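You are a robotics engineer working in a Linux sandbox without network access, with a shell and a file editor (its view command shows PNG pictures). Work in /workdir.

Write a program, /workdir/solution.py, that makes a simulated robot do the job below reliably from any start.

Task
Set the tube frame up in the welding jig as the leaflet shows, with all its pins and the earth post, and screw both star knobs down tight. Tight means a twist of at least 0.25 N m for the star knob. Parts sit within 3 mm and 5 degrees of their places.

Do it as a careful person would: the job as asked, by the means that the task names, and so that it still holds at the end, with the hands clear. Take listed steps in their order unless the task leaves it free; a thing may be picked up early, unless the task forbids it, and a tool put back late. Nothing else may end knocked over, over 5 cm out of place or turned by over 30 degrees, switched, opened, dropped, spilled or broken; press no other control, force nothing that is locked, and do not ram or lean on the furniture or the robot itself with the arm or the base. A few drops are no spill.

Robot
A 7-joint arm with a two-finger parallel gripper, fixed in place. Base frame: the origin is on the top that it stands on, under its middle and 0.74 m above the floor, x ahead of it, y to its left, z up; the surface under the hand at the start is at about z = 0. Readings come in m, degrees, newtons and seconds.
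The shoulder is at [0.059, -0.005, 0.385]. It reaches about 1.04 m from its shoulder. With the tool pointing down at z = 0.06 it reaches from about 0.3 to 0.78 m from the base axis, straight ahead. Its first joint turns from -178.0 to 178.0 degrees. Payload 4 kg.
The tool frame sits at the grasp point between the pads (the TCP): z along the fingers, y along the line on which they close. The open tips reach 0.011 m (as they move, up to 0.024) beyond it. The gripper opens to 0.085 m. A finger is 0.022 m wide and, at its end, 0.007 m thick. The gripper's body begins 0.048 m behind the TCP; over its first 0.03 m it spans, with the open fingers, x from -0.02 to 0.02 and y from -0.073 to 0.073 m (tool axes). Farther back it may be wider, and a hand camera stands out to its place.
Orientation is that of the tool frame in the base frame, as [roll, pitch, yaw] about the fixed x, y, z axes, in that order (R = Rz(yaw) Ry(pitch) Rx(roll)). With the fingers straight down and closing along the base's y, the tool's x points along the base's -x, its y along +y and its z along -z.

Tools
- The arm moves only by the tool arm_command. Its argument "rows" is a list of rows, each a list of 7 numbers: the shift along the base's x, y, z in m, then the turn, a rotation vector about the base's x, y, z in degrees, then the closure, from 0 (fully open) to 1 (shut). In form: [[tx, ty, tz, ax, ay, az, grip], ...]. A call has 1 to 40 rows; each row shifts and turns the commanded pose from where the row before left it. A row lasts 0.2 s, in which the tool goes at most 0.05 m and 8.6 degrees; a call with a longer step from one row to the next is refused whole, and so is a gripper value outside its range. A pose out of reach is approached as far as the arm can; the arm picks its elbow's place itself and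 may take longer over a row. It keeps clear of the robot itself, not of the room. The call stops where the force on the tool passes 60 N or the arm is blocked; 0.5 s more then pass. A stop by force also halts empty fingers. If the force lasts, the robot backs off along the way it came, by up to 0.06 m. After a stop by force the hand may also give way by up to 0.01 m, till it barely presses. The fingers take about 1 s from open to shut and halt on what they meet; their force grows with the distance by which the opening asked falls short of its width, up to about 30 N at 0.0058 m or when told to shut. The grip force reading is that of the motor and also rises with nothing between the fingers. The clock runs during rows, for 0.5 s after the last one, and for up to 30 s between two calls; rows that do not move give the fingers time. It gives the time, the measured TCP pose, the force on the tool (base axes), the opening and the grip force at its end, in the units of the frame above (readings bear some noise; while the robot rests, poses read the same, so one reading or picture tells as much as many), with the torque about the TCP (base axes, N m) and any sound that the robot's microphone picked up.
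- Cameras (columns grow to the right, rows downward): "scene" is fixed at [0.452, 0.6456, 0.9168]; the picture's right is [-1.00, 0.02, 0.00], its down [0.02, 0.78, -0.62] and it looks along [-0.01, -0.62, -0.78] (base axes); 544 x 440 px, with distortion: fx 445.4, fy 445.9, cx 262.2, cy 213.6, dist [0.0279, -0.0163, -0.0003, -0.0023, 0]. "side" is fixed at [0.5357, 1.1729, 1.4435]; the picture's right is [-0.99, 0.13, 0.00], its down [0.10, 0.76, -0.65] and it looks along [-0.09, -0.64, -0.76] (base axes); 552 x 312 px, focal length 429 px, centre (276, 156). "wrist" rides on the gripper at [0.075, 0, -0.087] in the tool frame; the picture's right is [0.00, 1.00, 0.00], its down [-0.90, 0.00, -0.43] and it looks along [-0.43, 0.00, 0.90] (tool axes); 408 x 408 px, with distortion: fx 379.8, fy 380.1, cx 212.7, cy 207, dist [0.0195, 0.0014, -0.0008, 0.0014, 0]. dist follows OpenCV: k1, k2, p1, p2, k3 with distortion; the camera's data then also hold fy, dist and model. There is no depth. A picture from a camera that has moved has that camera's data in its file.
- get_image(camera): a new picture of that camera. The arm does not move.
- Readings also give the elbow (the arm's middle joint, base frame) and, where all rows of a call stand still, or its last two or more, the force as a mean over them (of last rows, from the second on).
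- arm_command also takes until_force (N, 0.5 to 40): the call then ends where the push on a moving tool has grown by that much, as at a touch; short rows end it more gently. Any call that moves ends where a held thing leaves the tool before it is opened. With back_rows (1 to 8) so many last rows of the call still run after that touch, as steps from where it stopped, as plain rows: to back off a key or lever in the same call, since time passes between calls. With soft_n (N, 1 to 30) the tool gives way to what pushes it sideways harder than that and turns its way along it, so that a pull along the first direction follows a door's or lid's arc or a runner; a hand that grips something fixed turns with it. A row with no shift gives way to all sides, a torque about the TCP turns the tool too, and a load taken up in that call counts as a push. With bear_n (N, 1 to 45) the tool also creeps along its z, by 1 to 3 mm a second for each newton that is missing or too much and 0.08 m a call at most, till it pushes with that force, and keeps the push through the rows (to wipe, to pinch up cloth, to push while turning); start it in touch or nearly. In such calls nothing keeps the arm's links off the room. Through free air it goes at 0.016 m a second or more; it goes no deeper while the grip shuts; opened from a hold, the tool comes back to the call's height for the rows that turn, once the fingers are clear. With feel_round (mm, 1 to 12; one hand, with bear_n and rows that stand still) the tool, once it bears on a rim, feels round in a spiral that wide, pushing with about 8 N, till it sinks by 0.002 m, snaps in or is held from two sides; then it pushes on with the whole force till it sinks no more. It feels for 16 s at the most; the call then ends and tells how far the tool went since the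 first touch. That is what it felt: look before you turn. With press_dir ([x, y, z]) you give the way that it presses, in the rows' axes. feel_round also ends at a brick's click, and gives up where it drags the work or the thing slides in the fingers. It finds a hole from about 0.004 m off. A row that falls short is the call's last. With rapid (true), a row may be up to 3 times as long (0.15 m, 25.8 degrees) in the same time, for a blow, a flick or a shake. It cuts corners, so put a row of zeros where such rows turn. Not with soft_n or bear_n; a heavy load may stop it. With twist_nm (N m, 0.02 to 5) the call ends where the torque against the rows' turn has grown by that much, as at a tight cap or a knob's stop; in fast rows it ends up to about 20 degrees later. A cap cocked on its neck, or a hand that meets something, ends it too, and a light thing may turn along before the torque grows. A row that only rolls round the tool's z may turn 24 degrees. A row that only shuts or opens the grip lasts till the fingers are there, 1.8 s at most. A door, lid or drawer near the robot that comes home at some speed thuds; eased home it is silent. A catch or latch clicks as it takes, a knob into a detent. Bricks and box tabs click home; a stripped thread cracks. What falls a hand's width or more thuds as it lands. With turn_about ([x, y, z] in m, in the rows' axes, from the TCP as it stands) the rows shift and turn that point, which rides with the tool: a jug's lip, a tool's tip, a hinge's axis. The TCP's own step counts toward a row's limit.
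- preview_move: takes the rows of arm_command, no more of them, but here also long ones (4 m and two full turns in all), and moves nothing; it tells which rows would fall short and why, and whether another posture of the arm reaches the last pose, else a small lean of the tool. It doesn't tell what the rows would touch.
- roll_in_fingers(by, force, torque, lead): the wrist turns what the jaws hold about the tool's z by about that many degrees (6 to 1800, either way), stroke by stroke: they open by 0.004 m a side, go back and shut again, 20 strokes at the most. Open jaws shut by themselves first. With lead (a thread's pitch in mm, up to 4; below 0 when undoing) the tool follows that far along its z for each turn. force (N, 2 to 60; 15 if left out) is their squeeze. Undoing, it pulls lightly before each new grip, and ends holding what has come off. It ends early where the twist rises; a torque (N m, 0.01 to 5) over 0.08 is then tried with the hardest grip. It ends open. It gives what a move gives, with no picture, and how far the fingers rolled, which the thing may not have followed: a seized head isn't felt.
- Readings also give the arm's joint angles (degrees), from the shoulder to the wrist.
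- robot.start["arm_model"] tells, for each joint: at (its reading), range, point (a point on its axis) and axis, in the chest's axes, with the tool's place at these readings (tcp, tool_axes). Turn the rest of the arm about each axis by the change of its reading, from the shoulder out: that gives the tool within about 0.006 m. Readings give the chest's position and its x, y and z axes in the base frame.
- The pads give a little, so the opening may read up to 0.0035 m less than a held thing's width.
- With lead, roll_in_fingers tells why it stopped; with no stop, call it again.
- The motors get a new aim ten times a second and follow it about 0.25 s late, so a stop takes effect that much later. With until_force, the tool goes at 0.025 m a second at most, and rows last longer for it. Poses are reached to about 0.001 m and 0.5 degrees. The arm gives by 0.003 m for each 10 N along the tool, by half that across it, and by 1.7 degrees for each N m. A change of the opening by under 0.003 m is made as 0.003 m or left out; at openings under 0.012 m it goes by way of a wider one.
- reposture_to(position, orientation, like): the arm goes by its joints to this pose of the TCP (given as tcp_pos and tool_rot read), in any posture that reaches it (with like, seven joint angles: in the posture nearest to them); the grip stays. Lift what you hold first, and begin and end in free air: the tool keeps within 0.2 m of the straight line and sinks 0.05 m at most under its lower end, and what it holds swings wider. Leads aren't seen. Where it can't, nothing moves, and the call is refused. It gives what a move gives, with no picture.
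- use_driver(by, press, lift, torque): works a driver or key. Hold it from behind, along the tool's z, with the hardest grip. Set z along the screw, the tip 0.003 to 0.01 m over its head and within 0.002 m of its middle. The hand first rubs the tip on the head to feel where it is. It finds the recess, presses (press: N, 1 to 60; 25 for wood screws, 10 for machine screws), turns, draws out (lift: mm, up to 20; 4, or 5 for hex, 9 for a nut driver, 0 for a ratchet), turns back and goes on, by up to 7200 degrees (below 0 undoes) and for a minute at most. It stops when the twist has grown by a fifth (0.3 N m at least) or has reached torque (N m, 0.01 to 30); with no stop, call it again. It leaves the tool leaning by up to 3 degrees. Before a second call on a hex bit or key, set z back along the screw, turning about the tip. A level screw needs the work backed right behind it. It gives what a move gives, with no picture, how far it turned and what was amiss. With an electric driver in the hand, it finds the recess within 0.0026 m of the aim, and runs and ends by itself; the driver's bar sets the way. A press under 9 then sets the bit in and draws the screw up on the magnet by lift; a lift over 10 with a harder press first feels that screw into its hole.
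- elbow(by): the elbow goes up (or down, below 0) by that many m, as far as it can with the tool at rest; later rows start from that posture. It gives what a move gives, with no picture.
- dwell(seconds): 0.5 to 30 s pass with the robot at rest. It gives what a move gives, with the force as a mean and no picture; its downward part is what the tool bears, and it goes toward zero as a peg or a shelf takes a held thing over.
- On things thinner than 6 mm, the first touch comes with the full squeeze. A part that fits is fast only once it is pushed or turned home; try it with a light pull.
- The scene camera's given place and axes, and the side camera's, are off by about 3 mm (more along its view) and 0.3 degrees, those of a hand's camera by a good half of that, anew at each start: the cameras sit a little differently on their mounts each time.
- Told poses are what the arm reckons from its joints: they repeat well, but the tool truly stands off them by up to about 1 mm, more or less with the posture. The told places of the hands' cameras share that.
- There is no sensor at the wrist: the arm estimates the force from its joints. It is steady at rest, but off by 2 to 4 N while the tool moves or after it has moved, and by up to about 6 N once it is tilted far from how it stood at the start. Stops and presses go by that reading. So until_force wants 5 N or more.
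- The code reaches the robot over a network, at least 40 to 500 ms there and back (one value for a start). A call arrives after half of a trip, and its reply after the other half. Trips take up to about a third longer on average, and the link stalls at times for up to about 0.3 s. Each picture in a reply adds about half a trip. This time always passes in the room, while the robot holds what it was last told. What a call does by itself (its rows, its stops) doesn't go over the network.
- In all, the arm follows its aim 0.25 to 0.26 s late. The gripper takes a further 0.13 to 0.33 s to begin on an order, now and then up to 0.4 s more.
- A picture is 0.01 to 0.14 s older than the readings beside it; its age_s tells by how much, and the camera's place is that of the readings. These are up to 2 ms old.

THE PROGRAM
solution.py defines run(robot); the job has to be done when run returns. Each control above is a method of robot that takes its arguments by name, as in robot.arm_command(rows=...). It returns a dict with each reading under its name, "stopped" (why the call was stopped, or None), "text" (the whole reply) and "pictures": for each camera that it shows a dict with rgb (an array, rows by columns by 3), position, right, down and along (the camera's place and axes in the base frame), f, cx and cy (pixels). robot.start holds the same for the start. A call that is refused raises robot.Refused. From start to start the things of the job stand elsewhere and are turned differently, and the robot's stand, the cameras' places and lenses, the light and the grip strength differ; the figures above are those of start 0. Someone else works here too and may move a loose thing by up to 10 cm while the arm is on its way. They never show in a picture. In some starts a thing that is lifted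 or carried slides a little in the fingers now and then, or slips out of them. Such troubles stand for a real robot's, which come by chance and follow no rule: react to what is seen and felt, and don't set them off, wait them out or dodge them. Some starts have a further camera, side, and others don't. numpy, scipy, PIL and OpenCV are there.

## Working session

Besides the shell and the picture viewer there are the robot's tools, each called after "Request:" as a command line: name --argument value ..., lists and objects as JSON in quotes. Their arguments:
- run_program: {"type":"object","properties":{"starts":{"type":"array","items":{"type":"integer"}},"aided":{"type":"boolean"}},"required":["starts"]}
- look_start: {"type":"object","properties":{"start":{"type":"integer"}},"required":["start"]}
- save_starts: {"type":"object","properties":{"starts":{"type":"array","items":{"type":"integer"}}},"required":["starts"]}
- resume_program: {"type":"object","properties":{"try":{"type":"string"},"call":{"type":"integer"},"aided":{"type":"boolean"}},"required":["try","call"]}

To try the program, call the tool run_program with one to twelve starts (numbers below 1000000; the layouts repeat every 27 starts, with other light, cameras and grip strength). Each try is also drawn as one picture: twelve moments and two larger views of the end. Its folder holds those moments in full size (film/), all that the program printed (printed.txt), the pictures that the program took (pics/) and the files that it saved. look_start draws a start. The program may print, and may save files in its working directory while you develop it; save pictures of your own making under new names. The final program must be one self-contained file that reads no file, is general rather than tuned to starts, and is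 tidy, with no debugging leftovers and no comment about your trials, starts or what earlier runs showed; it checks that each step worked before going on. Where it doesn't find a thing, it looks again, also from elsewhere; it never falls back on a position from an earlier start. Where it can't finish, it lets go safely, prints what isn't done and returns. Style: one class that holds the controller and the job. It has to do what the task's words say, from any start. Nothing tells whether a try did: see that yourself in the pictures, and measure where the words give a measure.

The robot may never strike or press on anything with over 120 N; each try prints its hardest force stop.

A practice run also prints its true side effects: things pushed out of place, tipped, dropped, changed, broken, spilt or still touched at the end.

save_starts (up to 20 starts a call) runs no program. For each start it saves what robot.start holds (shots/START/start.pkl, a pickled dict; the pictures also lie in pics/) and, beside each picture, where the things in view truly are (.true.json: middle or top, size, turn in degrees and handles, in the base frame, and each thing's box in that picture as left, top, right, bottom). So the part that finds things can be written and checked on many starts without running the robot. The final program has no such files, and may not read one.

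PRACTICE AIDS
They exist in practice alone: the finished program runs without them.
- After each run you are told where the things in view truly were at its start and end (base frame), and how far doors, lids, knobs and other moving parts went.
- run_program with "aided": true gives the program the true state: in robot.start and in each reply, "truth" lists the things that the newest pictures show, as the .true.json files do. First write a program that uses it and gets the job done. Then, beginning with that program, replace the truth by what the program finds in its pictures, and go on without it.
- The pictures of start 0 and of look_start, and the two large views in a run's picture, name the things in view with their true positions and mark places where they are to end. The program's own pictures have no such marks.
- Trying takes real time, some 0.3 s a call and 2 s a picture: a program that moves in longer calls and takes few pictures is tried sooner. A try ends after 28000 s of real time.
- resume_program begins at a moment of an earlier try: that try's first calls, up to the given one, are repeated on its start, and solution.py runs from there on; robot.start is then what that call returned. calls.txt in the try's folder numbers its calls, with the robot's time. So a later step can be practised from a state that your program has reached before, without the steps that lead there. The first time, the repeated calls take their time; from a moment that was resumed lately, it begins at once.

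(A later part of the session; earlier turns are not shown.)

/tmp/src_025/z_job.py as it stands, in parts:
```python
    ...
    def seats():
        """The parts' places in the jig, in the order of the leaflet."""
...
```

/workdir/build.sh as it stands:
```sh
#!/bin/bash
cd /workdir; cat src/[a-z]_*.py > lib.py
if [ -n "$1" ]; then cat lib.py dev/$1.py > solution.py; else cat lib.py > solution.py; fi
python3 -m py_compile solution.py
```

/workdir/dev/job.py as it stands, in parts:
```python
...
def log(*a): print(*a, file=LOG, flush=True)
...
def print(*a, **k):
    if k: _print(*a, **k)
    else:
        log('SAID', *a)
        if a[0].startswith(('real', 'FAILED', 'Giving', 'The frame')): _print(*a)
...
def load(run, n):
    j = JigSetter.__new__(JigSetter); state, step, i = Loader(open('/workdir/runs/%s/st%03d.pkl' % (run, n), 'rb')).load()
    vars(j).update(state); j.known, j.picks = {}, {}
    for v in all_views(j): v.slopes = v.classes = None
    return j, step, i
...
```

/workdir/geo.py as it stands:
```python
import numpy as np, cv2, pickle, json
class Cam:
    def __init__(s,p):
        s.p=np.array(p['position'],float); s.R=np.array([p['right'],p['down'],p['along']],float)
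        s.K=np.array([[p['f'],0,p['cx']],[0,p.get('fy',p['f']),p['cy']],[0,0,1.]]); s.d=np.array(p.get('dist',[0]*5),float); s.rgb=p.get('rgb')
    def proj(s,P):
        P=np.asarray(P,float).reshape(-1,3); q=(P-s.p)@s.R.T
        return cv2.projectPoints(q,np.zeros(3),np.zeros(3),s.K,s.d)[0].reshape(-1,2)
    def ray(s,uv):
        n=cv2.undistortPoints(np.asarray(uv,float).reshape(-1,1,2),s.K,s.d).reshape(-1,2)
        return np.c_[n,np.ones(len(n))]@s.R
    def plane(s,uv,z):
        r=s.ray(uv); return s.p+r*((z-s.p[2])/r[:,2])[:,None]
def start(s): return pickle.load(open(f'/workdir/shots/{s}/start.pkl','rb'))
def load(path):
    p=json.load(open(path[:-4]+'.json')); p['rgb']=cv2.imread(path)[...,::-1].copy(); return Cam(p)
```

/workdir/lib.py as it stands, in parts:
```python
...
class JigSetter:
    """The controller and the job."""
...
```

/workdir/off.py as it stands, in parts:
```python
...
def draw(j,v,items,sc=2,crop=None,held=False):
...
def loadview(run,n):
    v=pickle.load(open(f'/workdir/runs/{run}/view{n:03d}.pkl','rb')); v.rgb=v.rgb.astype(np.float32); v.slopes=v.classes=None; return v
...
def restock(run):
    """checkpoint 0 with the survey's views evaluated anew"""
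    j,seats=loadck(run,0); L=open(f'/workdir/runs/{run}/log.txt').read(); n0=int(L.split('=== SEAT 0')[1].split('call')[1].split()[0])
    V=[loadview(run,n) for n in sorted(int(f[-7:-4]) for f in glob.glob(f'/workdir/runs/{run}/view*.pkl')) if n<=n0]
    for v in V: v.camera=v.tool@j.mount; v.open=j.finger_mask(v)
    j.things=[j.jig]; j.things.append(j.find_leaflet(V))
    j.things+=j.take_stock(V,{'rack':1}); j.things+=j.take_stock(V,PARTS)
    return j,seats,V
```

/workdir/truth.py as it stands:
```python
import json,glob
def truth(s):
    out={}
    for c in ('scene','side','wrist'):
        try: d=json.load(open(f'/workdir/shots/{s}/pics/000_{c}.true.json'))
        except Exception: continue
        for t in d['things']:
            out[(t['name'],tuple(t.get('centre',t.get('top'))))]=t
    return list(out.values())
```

Request:
run_program --starts '[28,29,30,31,32,33,36,39,40,42,43,44]' --aided true

```text
start 28: the program ran to its end; ended at 1579 s after 507 calls; force stops 0; side effects: none; picture: runs/027_start28/film.png
truly, at the start (base frame, m): short mitred tube middle [0.218, -0.34, 0.013], turned -39.0 degrees; long mitred tube middle [0.296, -0.08, 0.013], turned 10.0 degrees; cross tube middle [0.328, -0.319, 0.013], turned -86.0 degrees; clamp bar middle [0.352, 0.367, 0.006], turned 4.0 degrees; short mitred tube middle [0.602, -0.329, 0.013], turned -174.0 degrees; long mitred tube middle [0.325, -0.15, 0.013], turned 0.0 degrees; cross tube middle [0.455, -0.238, 0.013], turned -118.0 degrees; clamp bar middle [0.545, 0.46, 0.006], turned -152.0 degrees; stop pin middle [0.322, 0.425, 0.02], turned 141.0 degrees; stop pin middle [0.226, 0.446, 0.02], turned 3.0 degrees; stop pin middle [0.124, 0.342, 0.02], turned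 69.0 degrees; stop pin middle [0.222, 0.397, 0.02], turned -32.0 degrees; stop pin middle [0.272, 0.647, 0.02], turned -95.0 degrees; stop pin middle [0.374, 0.438, 0.02], turned 106.0 degrees; stop pin middle [0.036, 0.523, 0.02], turned -116.0 degrees; stop pin middle [0.412, 0.198, 0.02], turned -52.0 degrees
truly, at the end (base frame, m): short mitred tube middle [0.218, -0.34, 0.013], turned -39.0 degrees; long mitred tube middle [0.296, -0.08, 0.013], turned 10.0 degrees; cross tube middle [0.328, -0.319, 0.013], turned -86.0 degrees; clamp bar middle [0.352, 0.367, 0.006], turned 4.0 degrees; short mitred tube middle [0.602, -0.329, 0.013], turned -174.0 degrees; long mitred tube middle [0.325, -0.15, 0.013], turned 0.0 degrees; cross tube middle [0.455, -0.238, 0.013], turned -118.0 degrees; clamp bar middle [0.545, 0.46, 0.006], turned -152.0 degrees; stop pin middle [0.37, 0.25, 0.042], turned 126.0 degrees; stop pin middle [0.244, 0.538, 0.036], turned -80.0 degrees; stop pin middle [0.17, 0.05, 0.042], turned -5.0 degrees; stop pin middle [0.37, 0.05, 0.042], turned -61.0 degrees; stop pin middle [0.27, 0.0, 0.042], turned -110.0 degrees; stop pin middle [0.27, 0.05, 0.042], turned 112.0 degrees; stop pin middle [-0.01, 0.526, 0.012], turned -93.0 degrees; stop pin middle [0.17, 0.25, 0.042], turned 38.0 degrees
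Giving up: the pin did not get to its place.
real 2708 calls 507

start 29: the program ran to its end; ended at 2603 s after 940 calls; force stops 0; side effects: none; picture: runs/027_start29/film.png
truly, at the start (base frame, m): short mitred tube middle [0.328, -0.218, 0.013], turned 2.0 degrees; long mitred tube middle [0.388, -0.082, 0.013], turned -11.0 degrees; cross tube middle [0.56, -0.256, 0.013], turned -73.0 degrees; clamp bar middle [0.408, 0.397, 0.006], turned 33.0 degrees; short mitred tube middle [0.165, -0.253, 0.013], turned 58.0 degrees; long mitred tube middle [0.376, -0.161, 0.013], turned -2.0 degrees; cross tube middle [0.413, -0.334, 0.013], turned -55.0 degrees; clamp bar middle [0.147, 0.416, 0.006], turned 171.0 degrees; stop pin middle [0.575, 0.503, 0.02], turned -92.0 degrees; stop pin middle [0.181, 0.229, 0.02], turned -115.0 degrees; stop pin middle [0.466, 0.639, 0.02], turned -153.0 degrees; stop pin middle [0.337, 0.654, 0.02], turned -65.0 degrees; stop pin middle [0.189, 0.349, 0.02], turned 108.0 degrees; stop pin middle [0.268, 0.339, 0.02], turned 42.0 degrees; stop pin middle [0.271, 0.388, 0.02], turned 114.0 degrees; stop pin middle [0.54, 0.552, 0.02], turned -96.0 degrees
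truly, at the end (base frame, m): short mitred tube middle [0.32, 0.024, 0.053], turned 0.0 degrees; long mitred tube middle [0.244, 0.15, 0.053], turned 90.0 degrees; cross tube middle [0.32, 0.074, 0.053], turned 0.0 degrees; clamp bar middle [0.32, 0.2, 0.071], turned 0.0 degrees; short mitred tube middle [0.321, 0.276, 0.053], turned -178.0 degrees; long mitred tube middle [0.395, 0.149, 0.053], turned 90.0 degrees; cross tube middle [0.32, 0.225, 0.053], turned 0.0 degrees; clamp bar middle [0.321, 0.1, 0.071], turned 0.0 degrees; stop pin middle [0.32, 0.3, 0.042], turned -56.0 degrees; stop pin middle [0.32, 0.0, 0.042], turned 56.0 degrees; stop pin middle [0.32, 0.05, 0.042], turned -124.0 degrees; stop pin middle [0.42, 0.25, 0.042], turned -85.0 degrees; stop pin middle [0.22, 0.05, 0.042], turned 32.0 degrees; stop pin middle [0.32, 0.25, 0.042], turned -11.0 degrees; stop pin middle [0.22, 0.25, 0.042], turned 146.0 degrees; stop pin middle [0.42, 0.05, 0.042], turned -126.0 degrees
The frame is set up and clamped.
real 3778 calls 938

start 30: the program ran to its end; ended at 2871 s after 987 calls; force stops 0; side effects: none; picture: runs/027_start30/film.png
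truly, at the start (base frame, m): short mitred tube middle [0.109, -0.35, 0.013], turned -35.0 degrees; long mitred tube middle [0.214, -0.27, 0.013], turned -42.0 degrees; cross tube middle [0.167, -0.519, 0.013], turned -154.0 degrees; clamp bar middle [0.553, 0.057, 0.006], turned -49.0 degrees; short mitred tube middle [0.035, -0.464, 0.013], turned -163.0 degrees; long mitred tube middle [0.212, -0.358, 0.013], turned -42.0 degrees; cross tube middle [0.224, -0.599, 0.013], turned 73.0 degrees; clamp bar middle [0.639, 0.079, 0.006], turned -41.0 degrees; stop pin middle [0.655, -0.029, 0.02], turned -61.0 degrees; stop pin middle [0.37, 0.231, 0.02], turned 147.0 degrees; stop pin middle [0.512, 0.172, 0.02], turned -174.0 degrees; stop pin middle [0.845, 0.011, 0.02], turned -123.0 degrees; stop pin middle [0.804, 0.047, 0.02], turned -72.0 degrees; stop pin middle [0.575, 0.362, 0.02], turned 8.0 degrees; stop pin middle [0.754, 0.195, 0.02], turned -179.0 degrees; stop pin middle [0.367, 0.164, 0.02], turned -18.0 degrees
truly, at the end (base frame, m): short mitred tube middle [0.456, 0.004, 0.053], turned 135.0 degrees; long mitred tube middle [0.421, -0.139, 0.053], turned 45.0 degrees; cross tube middle [0.315, -0.138, 0.053], turned -45.0 degrees; clamp bar middle [0.332, -0.12, 0.071], turned -45.0 degrees; short mitred tube middle [0.279, -0.174, 0.053], turned -45.0 degrees; long mitred tube middle [0.313, -0.032, 0.053], turned 45.0 degrees; cross tube middle [0.42, -0.032, 0.053], turned 134.0 degrees; clamp bar middle [0.402, -0.049, 0.071], turned -45.0 degrees; stop pin middle [0.368, 0.057, 0.042], turned -32.0 degrees; stop pin middle [0.474, 0.021, 0.042], turned -109.0 degrees; stop pin middle [0.368, -0.227, 0.042], turned 146.0 degrees;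 stop pin middle [0.438, -0.014, 0.042], turned -124.0 degrees; stop pin middle [0.509, -0.085, 0.042], turned -101.0 degrees; stop pin middle [0.262, -0.191, 0.042], turned -63.0 degrees; stop pin middle [0.297, -0.156, 0.042], turned 154.0 degrees; stop pin middle [0.226, -0.085, 0.042], turned -78.0 degrees
The frame is set up and clamped.
real 3835 calls 987

start 31: the program ran to its end; ended at 2480 s after 1031 calls; force stops 0; side effects: none; picture: runs/027_start31/film.png
truly, at the start (base frame, m): short mitred tube middle [0.337, -0.266, 0.013], turned -5.0 degrees; long mitred tube middle [0.464, -0.155, 0.013], turned 1.0 degrees; cross tube middle [0.46, -0.305, 0.013], turned -90.0 degrees; clamp bar middle [0.403, 0.321, 0.006], turned 6.0 degrees; short mitred tube middle [0.225, -0.391, 0.013], turned 115.0 degrees; long mitred tube middle [0.376, -0.205, 0.013], turned 0.0 degrees; cross tube middle [0.604, -0.311, 0.013], turned -137.0 degrees; clamp bar middle [0.397, 0.403, 0.006], turned 6.0 degrees; stop pin middle [0.16, 0.554, 0.02], turned 130.0 degrees; stop pin middle [0.267, 0.59, 0.02], turned 70.0 degrees; stop pin middle [0.482, 0.625, 0.02], turned 80.0 degrees; stop pin middle [0.063, 0.26, 0.02], turned 158.0 degrees; stop pin middle [0.131, 0.49, 0.02], turned -158.0 degrees; stop pin middle [0.107, 0.395, 0.02], turned -90.0 degrees; stop pin middle [0.611, 0.408, 0.02], turned -123.0 degrees; stop pin middle [0.564, 0.389, 0.02], turned 155.0 degrees
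truly, at the end (base frame, m): short mitred tube middle [0.321, -0.026, 0.053], turned -1.0 degrees; long mitred tube middle [0.244, 0.098, 0.053], turned 90.0 degrees; cross tube middle [0.321, 0.024, 0.053], turned 1.0 degrees; clamp bar middle [0.32, 0.051, 0.071], turned -1.0 degrees; short mitred tube middle [0.319, 0.225, 0.053], turned 180.0 degrees; long mitred tube middle [0.396, 0.101, 0.053], turned 90.0 degrees; cross tube middle [0.32, 0.176, 0.053], turned 180.0 degrees; clamp bar middle [0.32, 0.15, 0.071], turned 0.0 degrees; stop pin middle [0.32, -0.05, 0.042], turned 26.0 degrees; stop pin middle [0.32, 0.201, 0.042], turned 33.0 degrees; stop pin middle [0.32, 0.25, 0.042], turned 57.0 degrees; stop pin middle [0.22, 0.0, 0.042], turned 101.0 degrees; stop pin middle [0.32, 0.0, 0.042], turned 142.0 degrees; stop pin middle [0.22, 0.2, 0.042], turned -175.0 degrees; stop pin middle [0.42, 0.2, 0.042], turned -124.0 degrees; stop pin middle [0.42, 0.0, 0.042], turned 101.0 degrees
The frame is set up and clamped.
real 3732 calls 1030

start 32: the program ran to its end; ended at 2505 s after 962 calls; force stops 0; side effects: none; picture: runs/027_start32/film.png
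truly, at the start (base frame, m): short mitred tube middle [0.288, -0.281, 0.013], turned -166.0 degrees; long mitred tube middle [0.267, -0.132, 0.013], turned 2.0 degrees; cross tube middle [0.506, -0.347, 0.013], turned 80.0 degrees; clamp bar middle [0.48, 0.247, 0.006], turned -78.0 degrees; short mitred tube middle [0.335, -0.408, 0.013], turned -36.0 degrees; long mitred tube middle [0.348, -0.206, 0.013], turned 0.0 degrees; cross tube middle [0.575, -0.18, 0.013], turned 9.0 degrees; clamp bar middle [0.297, 0.371, 0.006], turned 1.0 degrees; stop pin middle [0.625, 0.386, 0.02], turned -29.0 degrees; stop pin middle [0.151, 0.529, 0.02], turned 141.0 degrees; stop pin middle [0.161, 0.296, 0.02], turned 171.0 degrees; stop pin middle [0.233, 0.583, 0.02], turned 72.0 degrees; stop pin middle [0.582, 0.498, 0.02], turned 70.0 degrees; stop pin middle [0.588, 0.447, 0.02], turned 68.0 degrees; stop pin middle [0.569, 0.392, 0.02], turned 178.0 degrees; stop pin middle [0.358, 0.409, 0.012], turned -2.0 degrees
truly, at the end (base frame, m): short mitred tube middle [0.318, -0.026, 0.053], turned 0.0 degrees; long mitred tube middle [0.244, 0.099, 0.053], turned -90.0 degrees; cross tube middle [0.32, 0.175, 0.053], turned 180.0 degrees; clamp bar middle [0.32, 0.15, 0.071], turned 0.0 degrees; short mitred tube middle [0.321, 0.226, 0.053], turned 180.0 degrees; long mitred tube middle [0.396, 0.098, 0.053], turned 90.0 degrees; cross tube middle [0.318, 0.025, 0.053], turned 0.0 degrees; clamp bar middle [0.321, 0.05, 0.071], turned 0.0 degrees; stop pin middle [0.22, 0.2, 0.042], turned -34.0 degrees; stop pin middle [0.42, 0.2, 0.042], turned 80.0 degrees; stop pin middle [0.32, 0.25, 0.042], turned 169.0 degrees; stop pin middle [0.32, 0.0, 0.042], turned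 -34.0 degrees; stop pin middle [0.32, -0.05, 0.042], turned 79.0 degrees; stop pin middle [0.42, 0.0, 0.042], turned 35.0 degrees; stop pin middle [0.22, 0.0, 0.042], turned 78.0 degrees; stop pin middle [0.32, 0.201, 0.042], turned 123.0 degrees
Giving up: the knob did not get to its place.
real 3940 calls 961

start 33: the program ran to its end; ended at 2438 s after 849 calls; force stops 0; side effects: none; picture: runs/027_start33/film.png
truly, at the start (base frame, m): short mitred tube middle [0.064, -0.291, 0.013], turned -42.0 degrees; long mitred tube middle [0.163, -0.213, 0.013], turned -39.0 degrees; cross tube middle [0.281, -0.446, 0.013], turned -136.0 degrees; clamp bar middle [0.55, 0.055, 0.006], turned -45.0 degrees; short mitred tube middle [0.031, -0.328, 0.013], turned -45.0 degrees; long mitred tube middle [0.167, -0.319, 0.013], turned -46.0 degrees; cross tube middle [-0.014, -0.457, 0.013], turned 61.0 degrees; clamp bar middle [0.556, 0.138, 0.006], turned -37.0 degrees; stop pin middle [0.57, 0.431, 0.02], turned -126.0 degrees; stop pin middle [0.504, -0.12, 0.02], turned 83.0 degrees; stop pin middle [0.443, 0.188, 0.02], turned 87.0 degrees; stop pin middle [0.424, 0.37, 0.02], turned -55.0 degrees; stop pin middle [0.707, 0.303, 0.02], turned -39.0 degrees; stop pin middle [0.792, 0.108, 0.02], turned -49.0 degrees; stop pin middle [0.777, 0.002, 0.02], turned -99.0 degrees; stop pin middle [0.766, 0.228, 0.02], turned -146.0 degrees
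truly, at the end (base frame, m): short mitred tube middle [0.421, 0.039, 0.053], turned -45.0 degrees; long mitred tube middle [0.386, -0.104, 0.053], turned 45.0 degrees; cross tube middle [0.28, -0.104, 0.053], turned -45.0 degrees; clamp bar middle [0.426, -0.005, 0.077], turned -45.0 degrees; short mitred tube middle [0.244, -0.138, 0.053], turned -45.0 degrees; long mitred tube middle [0.279, 0.004, 0.053], turned -135.0 degrees; cross tube middle [0.385, 0.003, 0.053], turned 135.0 degrees; clamp bar middle [0.297, -0.084, 0.071], turned -45.0 degrees; stop pin middle [0.226, -0.156, 0.042], turned -171.0 degrees; stop pin middle [0.191, -0.049, 0.042], turned 56.0 degrees; stop pin middle [0.439, 0.057, 0.042], turned 124.0 degrees; stop pin middle [0.332, 0.092, 0.042], turned -79.0 degrees; stop pin middle [0.262, -0.12, 0.042], turned 36.0 degrees; stop pin middle [0.474, -0.05, 0.042], turned -61.0 degrees; stop pin middle [0.332, -0.191, 0.042], turned -124.0 degrees; stop pin middle [0.403, 0.021, 0.042], turned -101.0 degrees
The frame is set up and clamped.
real 3426 calls 849

start 36: the program ran to its end; ended at 2679 s after 1106 calls; force stops 0; side effects: none; picture: runs/027_start36/film.png
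truly, at the start (base frame, m): short mitred tube middle [0.559, -0.285, 0.013], turned -29.0 degrees; long mitred tube middle [0.307, -0.099, 0.013], turned -2.0 degrees; cross tube middle [0.36, -0.296, 0.013], turned -100.0 degrees; clamp bar middle [0.354, 0.372, 0.006], turned 2.0 degrees; short mitred tube middle [0.168, -0.257, 0.013], turned -160.0 degrees; long mitred tube middle [0.36, -0.154, 0.013], turned -1.0 degrees; cross tube middle [0.161, -0.39, 0.013], turned -171.0 degrees; clamp bar middle [0.532, 0.506, 0.006], turned 83.0 degrees; stop pin middle [0.233, 0.425, 0.02], turned 47.0 degrees; stop pin middle [0.4, 0.605, 0.02], turned 26.0 degrees; stop pin middle [0.333, 0.442, 0.02], turned 6.0 degrees; stop pin middle [0.137, 0.586, 0.02], turned -128.0 degrees; stop pin middle [0.367, 0.668, 0.02], turned -18.0 degrees; stop pin middle [0.224, 0.361, 0.02], turned 109.0 degrees; stop pin middle [0.462, 0.422, 0.02], turned 16.0 degrees; stop pin middle [0.06, 0.331, 0.02], turned 3.0 degrees
truly, at the end (base frame, m): short mitred tube middle [0.267, 0.275, 0.053], turned 179.0 degrees; long mitred tube middle [0.346, 0.152, 0.053], turned 90.0 degrees; cross tube middle [0.27, 0.075, 0.053], turned 0.0 degrees; clamp bar middle [0.27, 0.2, 0.071], turned 0.0 degrees; short mitred tube middle [0.271, 0.025, 0.053], turned 0.0 degrees; long mitred tube middle [0.194, 0.149, 0.053], turned -90.0 degrees; cross tube middle [0.27, 0.226, 0.053], turned 180.0 degrees; clamp bar middle [0.271, 0.1, 0.071], turned -180.0 degrees; stop pin middle [0.27, 0.3, 0.042], turned 124.0 degrees; stop pin middle [0.27, 0.25, 0.042], turned -11.0 degrees; stop pin middle [0.17, 0.25, 0.042], turned 34.0 degrees; stop pin middle [0.37, 0.25, 0.042], turned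 -169.0 degrees; stop pin middle [0.27, 0.0, 0.042], turned 34.0 degrees; stop pin middle [0.17, 0.05, 0.042], turned 79.0 degrees; stop pin middle [0.37, 0.051, 0.042], turned -11.0 degrees; stop pin middle [0.27, 0.05, 0.042], turned 56.0 degrees
The frame is set up and clamped.
real 3789 calls 1104

start 39: the program ran to its end; ended at 4520 s after 794 calls; force stops 0; side effects: none; picture: runs/027_start39/film.png
truly, at the start (base frame, m): short mitred tube middle [0.24, -0.548, 0.013], turned 64.0 degrees; long mitred tube middle [0.123, -0.239, 0.013], turned -40.0 degrees; cross tube middle [-0.075, -0.478, 0.013], turned 144.0 degrees; clamp bar middle [0.667, -0.064, 0.006], turned -24.0 degrees; short mitred tube middle [0.02, -0.417, 0.013], turned -42.0 degrees; long mitred tube middle [0.097, -0.374, 0.013], turned -38.0 degrees; cross tube middle [0.03, -0.592, 0.013], turned -108.0 degrees; clamp bar middle [0.751, -0.004, 0.006], turned -32.0 degrees; stop pin middle [0.648, 0.266, 0.02], turned -111.0 degrees; stop pin middle [0.474, 0.052, 0.02], turned 5.0 degrees; stop pin middle [0.444, 0.334, 0.02], turned 10.0 degrees; stop pin middle [0.546, 0.113, 0.02], turned -169.0 degrees; stop pin middle [0.629, 0.319, 0.02], turned -104.0 degrees; stop pin middle [0.457, -0.132, 0.02], turned -92.0 degrees; stop pin middle [0.499, 0.426, 0.02], turned -1.0 degrees; stop pin middle [0.493, -0.082, 0.02], turned -173.0 degrees
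truly, at the end (base frame, m): short mitred tube middle [0.24, -0.548, 0.013], turned 64.0 degrees; long mitred tube middle [0.123, -0.239, 0.013], turned -40.0 degrees; cross tube middle [-0.075, -0.478, 0.013], turned 144.0 degrees; clamp bar middle [0.667, -0.064, 0.006], turned -24.0 degrees; short mitred tube middle [0.02, -0.417, 0.013], turned -42.0 degrees; long mitred tube middle [0.097, -0.374, 0.013], turned -38.0 degrees; cross tube middle [0.03, -0.592, 0.013], turned -108.0 degrees; clamp bar middle [0.751, -0.004, 0.006], turned -32.0 degrees; stop pin middle [0.648, 0.266, 0.02], turned -111.0 degrees; stop pin middle [0.474, 0.052, 0.02], turned 5.0 degrees; stop pin middle [0.444, 0.334, 0.02], turned 10.0 degrees; stop pin middle [0.546, 0.113, 0.02], turned -169.0 degrees; stop pin middle [0.629, 0.319, 0.02], turned -104.0 degrees; stop pin middle [0.457, -0.132, 0.02], turned -92.0 degrees; stop pin middle [0.499, 0.426, 0.02], turned -1.0 degrees; stop pin middle [0.493, -0.082, 0.02], turned -173.0 degrees
Giving up: the pin did not get to its place.
real 7580 calls 794

start 40: the program ran to its end; ended at 2874 s after 912 calls; force stops 1, the hardest at 60 N; side effects: none; picture: runs/027_start40/film.png
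truly, at the start (base frame, m): short mitred tube middle [0.188, -0.251, 0.013], turned 169.0 degrees; long mitred tube middle [0.253, -0.171, 0.013], turned -44.0 degrees; cross tube middle [0.276, -0.467, 0.013], turned -118.0 degrees; clamp bar middle [0.589, 0.133, 0.006], turned -44.0 degrees; short mitred tube middle [0.395, -0.49, 0.013], turned -142.0 degrees; long mitred tube middle [0.494, -0.122, 0.013], turned 34.0 degrees; cross tube middle [0.127, -0.354, 0.013], turned -45.0 degrees; clamp bar middle [0.564, 0.442, 0.006], turned 35.0 degrees; stop pin middle [0.777, 0.148, 0.02], turned -143.0 degrees; stop pin middle [0.814, 0.334, 0.02], turned 45.0 degrees; stop pin middle [0.675, 0.395, 0.02], turned -179.0 degrees; stop pin middle [0.753, 0.313, 0.02], turned 26.0 degrees; stop pin middle [0.719, 0.051, 0.02], turned -84.0 degrees; stop pin middle [0.674, 0.127, 0.02], turned -94.0 degrees; stop pin middle [0.631, 0.181, 0.02], turned -150.0 degrees; stop pin middle [0.873, 0.097, 0.02], turned 50.0 degrees
truly, at the end (base frame, m): short mitred tube middle [0.312, -0.066, 0.053], turned 132.0 degrees; long mitred tube middle [0.437, 0.493, 0.013], turned -127.0 degrees; cross tube middle [0.276, -0.467, 0.013], turned -118.0 degrees; clamp bar middle [0.589, 0.133, 0.006], turned -44.0 degrees; short mitred tube middle [0.27, 0.242, 0.013], turned -131.0 degrees; long mitred tube middle [0.458, -0.031, 0.053], turned 45.0 degrees; cross tube middle [0.127, -0.354, 0.013], turned -45.0 degrees; clamp bar middle [0.564, 0.442, 0.006], turned 35.0 degrees; stop pin middle [0.333, -0.05, 0.042], turned -79.0 degrees; stop pin middle [0.474, 0.092, 0.042], turned 50.0 degrees; stop pin middle [0.545, 0.021, 0.042], turned 146.0 degrees; stop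 pin middle [0.403, -0.121, 0.042], turned -34.0 degrees; stop pin middle [0.403, 0.163, 0.042], turned -56.0 degrees; stop pin middle [0.262, 0.021, 0.042], turned -146.0 degrees; stop pin middle [0.509, 0.127, 0.042], turned 168.0 degrees; stop pin middle [0.296, -0.085, 0.042], turned 101.0 degrees
Giving up: the long did not get to its place.
real 4345 calls 912

start 42: the program ran to its end; ended at 2020 s after 816 calls; force stops 0; side effects: none; picture: runs/027_start42/film.png
truly, at the start (base frame, m): short mitred tube middle [0.221, -0.261, 0.013], turned 0.0 degrees; long mitred tube middle [0.336, -0.026, 0.013], turned 6.0 degrees; cross tube middle [0.409, -0.197, 0.013], turned -60.0 degrees; clamp bar middle [0.381, 0.416, 0.006], turned -2.0 degrees; short mitred tube middle [0.523, -0.231, 0.013], turned -78.0 degrees; long mitred tube middle [0.412, -0.107, 0.013], turned 1.0 degrees; cross tube middle [0.639, -0.265, 0.013], turned -50.0 degrees; clamp bar middle [0.587, 0.457, 0.006], turned -172.0 degrees; stop pin middle [0.382, 0.694, 0.02], turned 166.0 degrees; stop pin middle [0.095, 0.473, 0.02], turned -157.0 degrees; stop pin middle [0.048, 0.508, 0.02], turned -115.0 degrees; stop pin middle [0.503, 0.566, 0.02], turned 130.0 degrees; stop pin middle [0.081, 0.304, 0.02], turned 109.0 degrees; stop pin middle [0.306, 0.69, 0.02], turned -131.0 degrees; stop pin middle [0.443, 0.709, 0.02], turned -65.0 degrees; stop pin middle [0.607, 0.547, 0.02], turned 162.0 degrees
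truly, at the end (base frame, m): short mitred tube middle [0.321, 0.074, 0.053], turned 0.0 degrees; long mitred tube middle [0.246, 0.198, 0.053], turned -90.0 degrees; cross tube middle [0.321, 0.125, 0.053], turned 1.0 degrees; clamp bar middle [0.321, 0.249, 0.071], turned 4.0 degrees; short mitred tube middle [0.32, 0.326, 0.053], turned -180.0 degrees; long mitred tube middle [0.395, 0.199, 0.053], turned 90.0 degrees; cross tube middle [0.325, 0.276, 0.065], turned 4.0 degrees; clamp bar middle [0.32, 0.15, 0.071], turned 180.0 degrees; stop pin middle [0.32, 0.3, 0.042], turned 147.0 degrees; stop pin middle [0.22, 0.3, 0.042], turned 169.0 degrees; stop pin middle [0.42, 0.3, 0.042], turned 169.0 degrees; stop pin middle [0.42, 0.1, 0.042], turned 147.0 degrees; stop pin middle [0.22, 0.1, 0.042], turned 102.0 degrees; stop pin middle [0.32, 0.1, 0.042], turned -124.0 degrees; stop pin middle [0.32, 0.35, 0.042], turned 124.0 degrees; stop pin middle [0.32, 0.05, 0.042], turned -145.0 degrees
The frame is set up and clamped.
real 3322 calls 816

start 43: the program ran to its end; ended at 1695 s after 616 calls; force stops 0; side effects: none; picture: runs/027_start43/film.png
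truly, at the start (base frame, m): short mitred tube middle [0.097, -0.584, 0.013], turned -102.0 degrees; long mitred tube middle [0.203, -0.224, 0.013], turned -53.0 degrees; cross tube middle [0.323, -0.481, 0.013], turned -112.0 degrees; clamp bar middle [0.592, 0.023, 0.006], turned -42.0 degrees; short mitred tube middle [0.199, -0.334, 0.013], turned -53.0 degrees; long mitred tube middle [0.128, -0.37, 0.013], turned 141.0 degrees; cross tube middle [-0.032, -0.404, 0.013], turned 139.0 degrees; clamp bar middle [0.628, 0.062, 0.006], turned -45.0 degrees; stop pin middle [0.282, 0.159, 0.02], turned 54.0 degrees; stop pin middle [0.757, 0.256, 0.02], turned -150.0 degrees; stop pin middle [0.814, 0.093, 0.02], turned 20.0 degrees; stop pin middle [0.79, -0.002, 0.02], turned -163.0 degrees; stop pin middle [0.744, -0.112, 0.02], turned -18.0 degrees; stop pin middle [0.485, 0.225, 0.02], turned 17.0 degrees; stop pin middle [0.393, 0.155, 0.02], turned -141.0 degrees; stop pin middle [0.742, 0.015, 0.012], turned -136.0 degrees
truly, at the end (base frame, m): short mitred tube middle [0.5, 0.059, 0.015], turned 133.0 degrees; long mitred tube middle [0.424, -0.136, 0.053], turned 45.0 degrees; cross tube middle [0.323, -0.481, 0.013], turned -112.0 degrees; clamp bar middle [0.361, 0.262, 0.006], turned 41.0 degrees; short mitred tube middle [0.28, -0.175, 0.053], turned -45.0 degrees; long mitred tube middle [0.313, -0.032, 0.053], turned -135.0 degrees; cross tube middle [-0.032, -0.404, 0.013], turned 139.0 degrees; clamp bar middle [0.628, 0.062, 0.006], turned -45.0 degrees; stop pin middle [0.368, 0.057, 0.042], turned 34.0 degrees; stop pin middle [0.297, -0.156, 0.042], turned 168.0 degrees; stop pin middle [0.509, -0.085, 0.042], turned 11.0 degrees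; stop pin middle [0.368, -0.226, 0.042], turned 170.0 degrees; stop pin middle [0.261, -0.191, 0.042], turned -146.0 degrees; stop pin middle [0.438, -0.015, 0.042], turned -11.0 degrees; stop pin middle [0.226, -0.085, 0.042], turned 121.0 degrees; stop pin middle [0.474, 0.021, 0.042], turned -21.0 degrees
Giving up: the short did not get to its place.
real 2855 calls 616

start 44: the program ran to its end; ended at 5489 s after 1630 calls; force stops 13, the hardest at 60 N; side effects: none; picture: runs/027_start44/film.png
truly, at the start (base frame, m): short mitred tube middle [0.269, -0.249, 0.013], turned -146.0 degrees; long mitred tube middle [0.408, 0.056, 0.013], turned -1.0 degrees; cross tube middle [0.425, -0.123, 0.013], turned -105.0 degrees; clamp bar middle [0.398, 0.539, 0.006], turned -1.0 degrees; short mitred tube middle [0.284, -0.134, 0.013], turned 168.0 degrees; long mitred tube middle [0.291, -0.017, 0.013], turned -5.0 degrees; cross tube middle [0.627, 0.005, 0.013], turned 1.0 degrees; clamp bar middle [0.126, 0.732, 0.006], turned 159.0 degrees; stop pin middle [0.36, 0.488, 0.02], turned 73.0 degrees; stop pin middle [0.568, 0.75, 0.02], turned 155.0 degrees; stop pin middle [0.601, 0.608, 0.02], turned -101.0 degrees; stop pin middle [0.415, 0.777, 0.02], turned -8.0 degrees; stop pin middle [0.466, 0.599, 0.02], turned -153.0 degrees; stop pin middle [0.243, 0.577, 0.02], turned 128.0 degrees; stop pin middle [0.163, 0.46, 0.02], turned 56.0 degrees; stop pin middle [0.31, 0.488, 0.02], turned -122.0 degrees
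truly, at the end (base frame, m): short mitred tube middle [0.321, 0.174, 0.053], turned 1.0 degrees; long mitred tube middle [0.246, 0.299, 0.053], turned -89.0 degrees; cross tube middle [0.321, 0.376, 0.053], turned -2.0 degrees; clamp bar middle [0.319, 0.25, 0.071], turned 0.0 degrees; short mitred tube middle [0.32, 0.425, 0.053], turned 1.0 degrees; long mitred tube middle [0.396, 0.301, 0.053], turned 90.0 degrees; cross tube middle [0.321, 0.225, 0.053], turned 0.0 degrees; clamp bar middle [0.32, 0.35, 0.071], turned 180.0 degrees; stop pin middle [0.32, 0.2, 0.042], turned 28.0 degrees; stop pin middle [0.32, 0.4, 0.042], turned 167.0 degrees; stop pin middle [0.32, 0.45, 0.042], turned 140.0 degrees; stop pin middle [0.32, 0.15, 0.042], turned -123.0 degrees; stop pin middle [0.42, 0.2, 0.042], turned 176.0 degrees; stop pin middle [0.22, 0.4, 0.042], turned 146.0 degrees; stop pin middle [0.22, 0.2, 0.042], turned -56.0 degrees; stop pin middle [0.42, 0.4, 0.042], turned -167.0 degrees
Giving up: the knob did not get to its place.
real 7733 calls 1627
```

```bash
cd /workdir && python3 said.py 027 900
```

```text
027_start28 |2:D-mid |4:D-mid |6:no clear way to the place D-mid gone NOPLAN missx5 Giving up: the pin did not get to its place.
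027_start29 |1:D-hover |2:D-mid |3:D-mid |7:gone |8:D-mid |9:D-hover miss |11:D-hover |12:D-hover |13:D-mid |14:D-hover |15:D-hover |16:D-lift |17:D-mid miss |18:D-mid DONE
027_start30 |1:D-mid |3:miss D-peek |6:D-hover |8:D-hover |9:D-mid |10:D-mid |11:D-lift |12:D-mid |13:D-peek |14:D-mid |15:D-peek |16:D-hover |17:D-hover |18:gone D-mid DONE
027_start31 |1:D-hover |7:D-hover |8:D-mid met |9:gone D-mid |10:D-mid |11:D-mid miss noentx2 NOGO |8:noentx2 NOGO |12:D-mid |13:D-peek |14:D-hover |15:D-peek |16:D-mid |18:D-hover DONE
027_start32 |0:D-mid |2:D-peek |7:D-hover |8:D-hover |9:D-mid |11:D-hover |12:D-hover |13:D-hover gonex3 askew |14:D-hover |15:D-mid |16:D-mid askewx2 Giving up: the knob did not get to its place.
027_start33 |6:D-hover |7:D-mid |8:D-peek |9:D-hover |10:D-lift |11:D-hover |12:D-mid |13:D-mid |14:D-hover |15:D-mid |16:D-hover |18:gone D-mid DONE
027_start36 |1:miss |7:slip |8:D-hover |9:D-mid |10:D-hover |8:noentx2 NOGO noentx2 NOGO noent |11:D-hover |12:D-mid |13:D-mid |14:D-mid |15:D-mid |16:D-mid |17:D-mid |18:D-hover DONE
027_start39 |0:gonex5 Giving up: the pin did not get to its place.
027_start40 |0:D-lift |3:D-hover |8:D-hover |9:D-peek |10:D-hover noent |9:LOST miss |11:D-peek missx2 noentx2 NOGO |9:noentx2 NOGO noentx2 NOGO noentx2 NOGO noentx2 NOGO noentx2 NOGO Giving up: the long did not get to its place.
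027_start42 |4:D-peek |7:D-mid |8:D-peek |9:D-mid |10:D-mid |11:D-mid |12:D-hover |13:D-hover |14:D-mid |15:D-hover feel |16:D-mid |18:D-hover DONE
027_start43 |2:D-lift |4:D-peek |6:gone slipx2 D-peek |8:D-peek |9:D-peek |10:D-peek |11:D-hover NOPLANx5 Giving up: the short did not get to its place.
027_start44 |1:D-mid |5:D-hover feel noent NOTIN |7:gone metx3 miss met gone askew gone D-mid no clear way to the place |8:D-mid |10:D-mid |11:D-hover |12:D-lift |9:LOST |13:D-peek |14:D-mid |15:D-mid |16:D-peek |17:D-hover Giving up: the knob did not get to its place.
```

```bash
cd /workdir && cat > sh.sh <<'EOF'
#!/bin/bash
# usage: sh.sh RUN FROMCALL TOCALL [width] : the events of a log between two calls
awk -v a=$2 -v b=$3 '/^ #[0-9]/{n=substr($1,2)+0} n>=a && n<=b' runs/$1/log.txt | grep -E "^(===|DROP|STRAY|STOCK \[.+\]|SEEN|SAID|PLAN|REVIEW|RELOC|SURVEY|HOLD|ENTER|SCREW|GLIDE|   REFUSED)|STOP" | sed -E "s/array//g; s/'//g; s/ +/ /g; s/-> \[[^]]*\] \[[^]]*\]//; s/the commanded pose is now the measured one//" | cut -c1-${4:-170}
EOF
chmod +x sh.sh; ./sh.sh 027_start39 0 200 900 | head -30; grep -c image runs/027_start39/log.txt; grep -n "image" runs/027_start39/log.txt | head -16 | tr '\n' ' '
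```

```text
SURVEY [(leaflet, u, [420.0, -271.0], 0.83), (rack, u, [597.0, 159.0], 1.31), (knob, u, [420.0, 116.0], 1.62), (bar, u, [666.0, -64.0], 1.61), (knob, u, [318.0, 182.0], 1.57), (pin, u, [474.0, 52.0], 1.49), (pin, u, [545.0, 113.0], 1.49), (long, u, [123.0, -239.0], 1.48), (pin, u, [493.0, -82.0], 1.4), (pin, u, [456.0, -131.0], 1.4), (post, u, [230.0, 225.0], 1.3), (bar, u, [750.0, -3.0], 1.25), (pin, u, [268.0, -493.0], 1.05)]
=== RECOVER seat 0 pin [ 100. -100.] call 34
STOCK [pin upright jig[-80. 146. -20.] roll 0 pitch 0 s1.23 | true off [-1. 0. -1.] tilt 0]
REVIEW 6.6s missing {long: 1, short: 2, cross: 2, pin: 3}
SEEN False unfelt pin [ 100. -100.] [-1.83 5.01 -0. ] 0.55 
STRAY 7.4s [44, 46] long upright jig[229. -29. 71.] roll 25 pitch 4 s0.40 | true off [-9. 13. 98.] tilt 0
STRAY 8.4s [44, 46] short inverted jig[232. -57. 59.] roll 1 pitch -1 s0.39 | true off [ 72. 208. 86.] tilt 0
STRAY 3.2s [44, 46] cross upright jig[ 192. -128. 76.] roll -2 pitch 1 s0.18 | true off [145. 347. 103.] tilt 0
STRAY 7.8s [44, 46] pin lying jig[ 204. -120. 74.] roll -2 pitch -14 s0.36 | true off [-389. -12. 94.] tilt 0
STRAY 8.2s [48] long inverted jig[-205. 136. 3.] roll 0 pitch -2 s0.42 | true off [415. 203. 30.] tilt 0
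STRAY 15.9s [48] [50, 52] long inverted jig[-194. 144. 13.] roll 4 pitch 1 s0.31 | true off [412. 189. 40.] tilt 0
STRAY 7.9s [48] short inverted jig[-144. 142. 12.] roll -1 pitch -1 s0.41 | true off [259. 465. 39.] tilt 0
STRAY 17.7s [48] [54, 56] short upright jig[-138. 142. -0.] roll 6 pitch -7 s0.29 | true off [254. 461. 27.] tilt 0
STRAY 3.0s [48] cross upright jig[-79. 141. 23.] roll 9 pitch 41 s0.35 | true off [423. 463. 50.] tilt 0
STRAY 7.9s [48] pin upright jig[-59. 135. -8.] roll -12 pitch -2 s0.56 | true off [-24. -6. 12.] tilt 0
STRAY 15.2s [48] [58, 60] pin upright jig[-61. 136. -11.] roll 4 pitch 3 s0.52 | true off [-21. -6. 9.] tilt 0
STRAY 0.2s [62] None
STRAY 0.2s [62] None
STRAY 0.2s [62] None
STRAY 0.2s [62] None
STRAY 6.2s [64] long inverted jig[-204. 182. -19.] roll 1 pitch 5 s0.54 | true off [446. 169. 8.] tilt 0
STRAY 15.5s [64] [66, 68] long inverted jig[-202. 187. 0.] roll 0 pitch 6 s0.33 | true off [449. 165. 27.] tilt 0
STRAY 6.1s [64] short inverted jig[-152. 177. 5.] roll 38 pitch -2 s0.49 | true off [289. 446. 32.] tilt 0
STRAY 14.5s [64] [70, 72] short upright jig[-80. 161. 10.] roll 1 pitch -4 s0.27 | true off [227. 406. 37.] tilt 0
STRAY 2.1s [64] cross upright jig[-131. 138. 10.] roll 5 pitch 6 s0.48 | true off [457. 502. 37.] tilt 0
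STRAY 4.1s [64] [74, 76] cross upright jig[-37. 175. -20.] roll 1 pitch -4 s0.35 | true off [417. 409. 7.] tilt 0
STRAY 6.5s [64] pin upright jig[-80. 145. -20.] roll -0 pitch 1 s0.75 | true off [-1. 1. -0.] tilt 0
STRAY 16.6s [64] [78, 80] pin upright jig[-80. 146. -20.] roll 0 pitch -0 s0.71 | true off [-1. 1. -0.] tilt 0
STRAY 7.2s [64] pin upright jig[-79. 147. 11.] roll -1 pitch -2 s0.71 | true off [-1. -0. 31.] tilt 0
STRAY 17.1s [64] [82, 84] pin upright jig[-80. 146. -21.] roll -0 pitch 0 s0.73 | true off [-1. 1. -1.] tilt 0
354
2: #2 image 4: #4 image 6: #6 image 8: #8 image 11: #11 image 13: #13 image 15: #15 image 17: #17 image 19: #19 image 23: #23 image 26: #26 image 28: #28 image 30: #30 image 33: #32 image 35: #34 image 43: #38 image 
```

```bash
cd /workdir && cat >> off.py <<'EOF'

class Loader(pickle.Unpickler):
    def persistent_load(s, p):
        return None if p == 'none' else pickle.load(open('/workdir/runs/%s/view%03d.pkl' % p, 'rb')).rgb.astype(np.float32)
def loadst(run, n):
    j = JigSetter.__new__(JigSetter); state, step, i = Loader(open('/workdir/runs/%s/st%03d.pkl' % (run, n), 'rb')).load()
    vars(j).update(state); j.known, j.picks = {}, {}
    for v in j.stations + j.references: v.slopes = v.classes = None
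    return j, j.seats[i]
def sts(run): return sorted(int(f.split('/st')[-1][:-4]) for f in glob.glob(f'/workdir/runs/{run}/st*.pkl'))
def sheet(ims,c=4,size=None,name='a'):
    ims=[cv2.resize(i,(size,size)) if size else i for i in ims]
    while len(ims)%c: ims.append(ims[0]*0)
    cv2.imwrite(f'/workdir/v/{name}.png',np.vstack([np.hstack(ims[i:i+c]) for i in range(0,len(ims),c)]))
EOF
cat > t26.py <<'EOF'
from off import *
import sys
# views of a run with the things known at state ST drawn: RUN ST n...
run=sys.argv[1]; j,_=loadst(run,int(sys.argv[2])); ims=[]
ns=[int(a) for a in sys.argv[3:]] or sorted(int(f.split('view')[-1][:-4]) for f in glob.glob(f'runs/{run}/view*.pkl'))[:12]
for n in ns:
    v=loadview(run,n); v.camera=v.tool@j.mount
    im=draw(j,v,[(t.kind,t.pose) for t in j.things if t.kind not in('jig','unseen')],0.85 if len(ns)>6 else 1.13)
    cv2.putText(im,str(n),(5,15),0,.5,(255,255,255)); ims.append(im)
sheet(ims,4 if len(ns)>6 else 3)
EOF
./build.sh; python3 t26.py 027_start39 34
```

```text
(no output)
```

View /workdir/v/a.png

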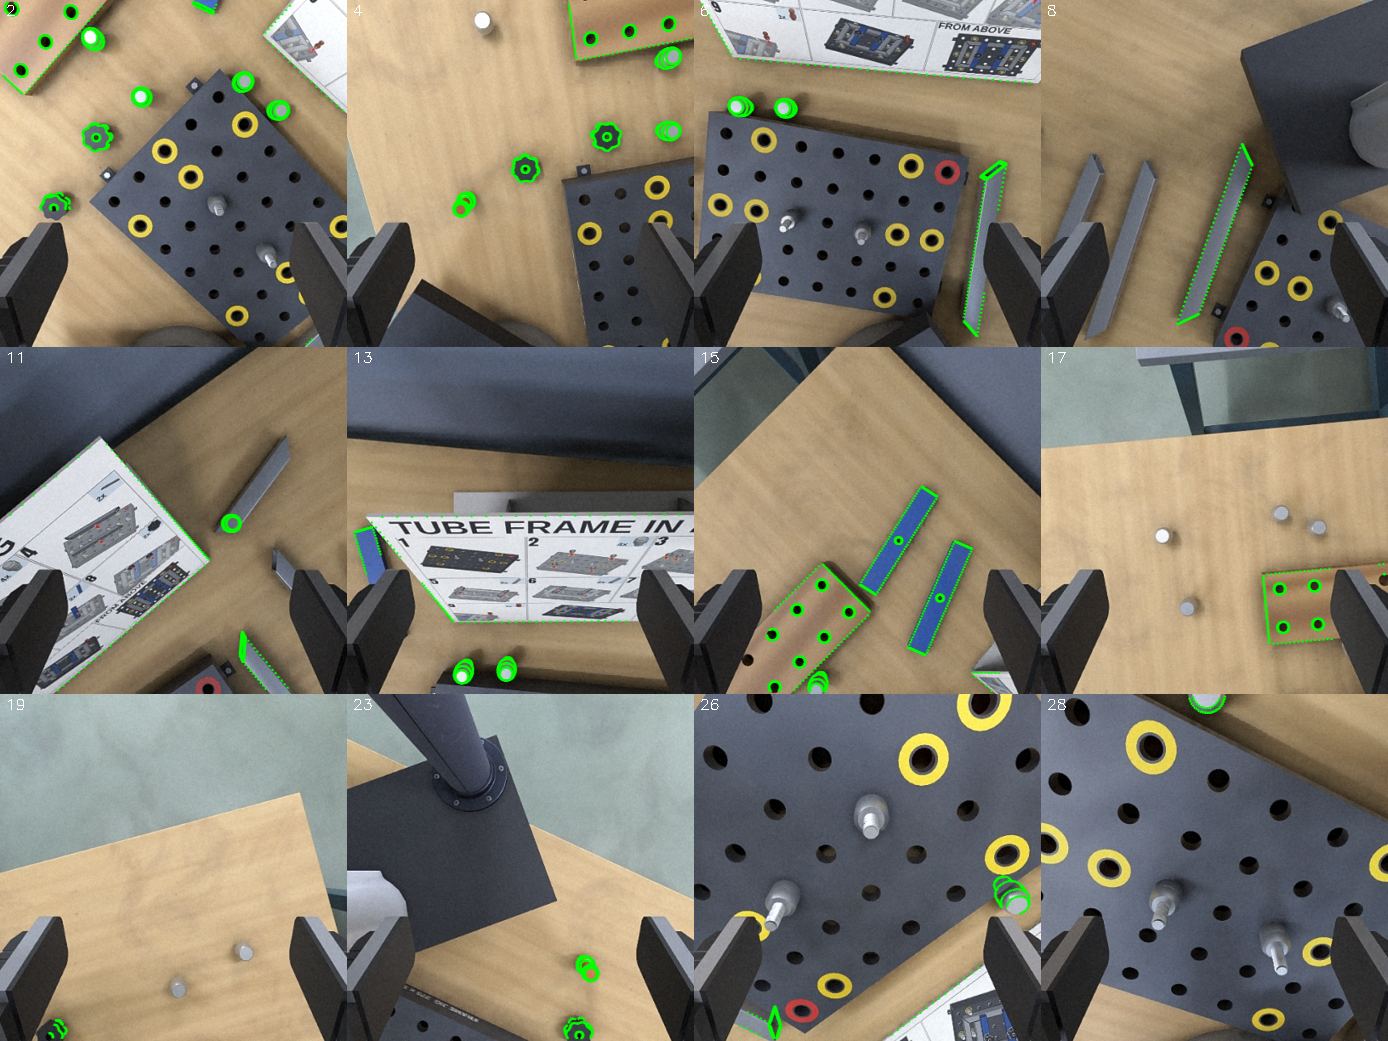

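```bash
cd /workdir && python3 - <<'EOF'
from off import *
for r in sorted(glob.glob('runs/027*')):
    j,_=loadst(r[5:],sts(r[5:])[0]); T=j.table@j.jig.pose
    print(r[9:], (T[2:6,3]*-1000).round(), j.wood, len(j.stations))
EOF
ls runs/027_start39/pics | head -5
```

```text
start28 [427. 638. 448. 652.] [ -0.4919  -0.1823 147.7578] 15
start29 [402. 643. 453. 622.] [ -0.4477  -0.1522 172.8381] 14
start30 [421. 650. 454. 640.] [ -0.5536  -0.2252 206.4469] 13
start31 [405. 650. 475. 650.] [ -0.3908  -0.121  153.8745] 14
start32 [409. 646. 461. 649.] [ -0.5214  -0.1714 158.3481] 15
start33 [417. 654. 458. 641.] [ -0.4236  -0.1243 160.0662] 14
start36 [415. 644. 450. 646.] [ -0.5026  -0.199  147.0299] 13
start39 [400. 323. 450. 632.] [ -0.372   -0.135  185.7415] 13
start40 [422. 654. 453. 646.] [ -0.4674  -0.169  197.9212] 15
start42 [415. 639. 445. 616.] [ -0.4238  -0.1547 195.9518] 14
start43 [424. 630. 451. 640.] [ -0.5428  -0.2107 164.003 ] 13
start44 [414. 635. 456. 650.] [ -0.4957  -0.1972 172.6591] 14
000_scene.json
000_scene.png
000_side.json
000_side.png
000_wrist.json
```

Request:
save_starts --starts '[39]'

```text
shots/39: start.pkl, pics/000_scene.true.json, pics/000_wrist.true.json, pics/000_side.true.json
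```

View /workdir/shots/39/pics/000_scene.png

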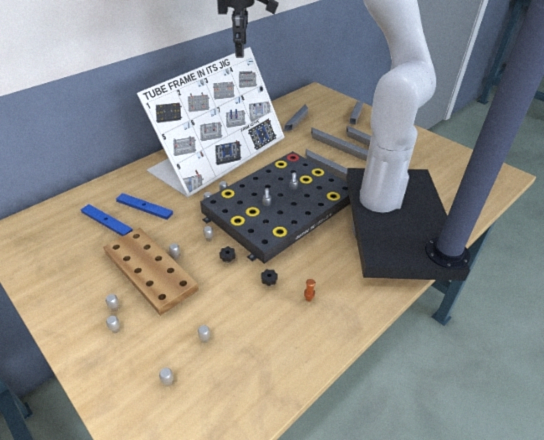

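```bash
cd /workdir && ls shots | tr '\n' ' '; cat geo.py | head -30
```

```text
0 1 10 11 12 13 14 15 16 17 18 19 2 20 21 22 23 24 25 26 3 39 4 5 6 7 8 9 import numpy as np, cv2, pickle, json
class Cam:
    def __init__(s,p):
        s.p=np.array(p['position'],float); s.R=np.array([p['right'],p['down'],p['along']],float)
        s.K=np.array([[p['f'],0,p['cx']],[0,p.get('fy',p['f']),p['cy']],[0,0,1.]]); s.d=np.array(p.get('dist',[0]*5),float); s.rgb=p.get('rgb')
    def proj(s,P):
        P=np.asarray(P,float).reshape(-1,3); q=(P-s.p)@s.R.T
        return cv2.projectPoints(q,np.zeros(3),np.zeros(3),s.K,s.d)[0].reshape(-1,2)
    def ray(s,uv):
        n=cv2.undistortPoints(np.asarray(uv,float).reshape(-1,1,2),s.K,s.d).reshape(-1,2)
        return np.c_[n,np.ones(len(n))]@s.R
    def plane(s,uv,z):
        r=s.ray(uv); return s.p+r*((z-s.p[2])/r[:,2])[:,None]
def start(s): return pickle.load(open(f'/workdir/shots/{s}/start.pkl','rb'))
def load(path):
    p=json.load(open(path[:-4]+'.json')); p['rgb']=cv2.imread(path)[...,::-1].copy(); return Cam(p)
```

Request:
save_starts --starts '[100,101,102,103,104,105,106,107,108,109,110,111,112,113,114,115,116,117,118,119]'

```text
shots/100: start.pkl, pics/000_scene.true.json, pics/000_wrist.true.json, pics/000_side.true.json
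shots/101: start.pkl, pics/000_scene.true.json, pics/000_wrist.true.json, pics/000_side.true.json
shots/102: start.pkl, pics/000_scene.true.json, pics/000_wrist.true.json, pics/000_side.true.json
shots/103: start.pkl, pics/000_scene.true.json, pics/000_wrist.true.json, pics/000_side.true.json
shots/104: start.pkl, pics/000_scene.true.json, pics/000_wrist.true.json, pics/000_side.true.json
shots/105: start.pkl, pics/000_scene.true.json, pics/000_wrist.true.json, pics/000_side.true.json
shots/106: start.pkl, pics/000_scene.true.json, pics/000_wrist.true.json, pics/000_side.true.json
shots/107: start.pkl, pics/000_scene.true.json, pics/000_wrist.true.json, pics/000_side.true.json
shots/108: start.pkl, pics/000_scene.true.json, pics/000_wrist.true.json, pics/000_side.true.json
shots/109: start.pkl, pics/000_scene.true.json, pics/000_wrist.true.json, pics/000_side.true.json
shots/110: start.pkl, pics/000_scene.true.json, pics/000_wrist.true.json, pics/000_side.true.json
shots/111: start.pkl, pics/000_scene.true.json, pics/000_wrist.true.json, pics/000_side.true.json
shots/112: start.pkl, pics/000_scene.true.json, pics/000_wrist.true.json, pics/000_side.true.json
shots/113: start.pkl, pics/000_scene.true.json, pics/000_wrist.true.json, pics/000_side.true.json
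shots/114: start.pkl, pics/000_scene.true.json, pics/000_wrist.true.json, pics/000_side.true.json
shots/115: start.pkl, pics/000_scene.true.json, pics/000_wrist.true.json, pics/000_side.true.json
shots/116: start.pkl, pics/000_scene.true.json, pics/000_wrist.true.json, pics/000_side.true.json
shots/117: start.pkl, pics/000_scene.true.json, pics/000_wrist.true.json, pics/000_side.true.json
shots/118: start.pkl, pics/000_scene.true.json, pics/000_wrist.true.json, pics/000_side.true.json
shots/119: start.pkl, pics/000_scene.true.json, pics/000_wrist.true.json, pics/000_side.true.json
```

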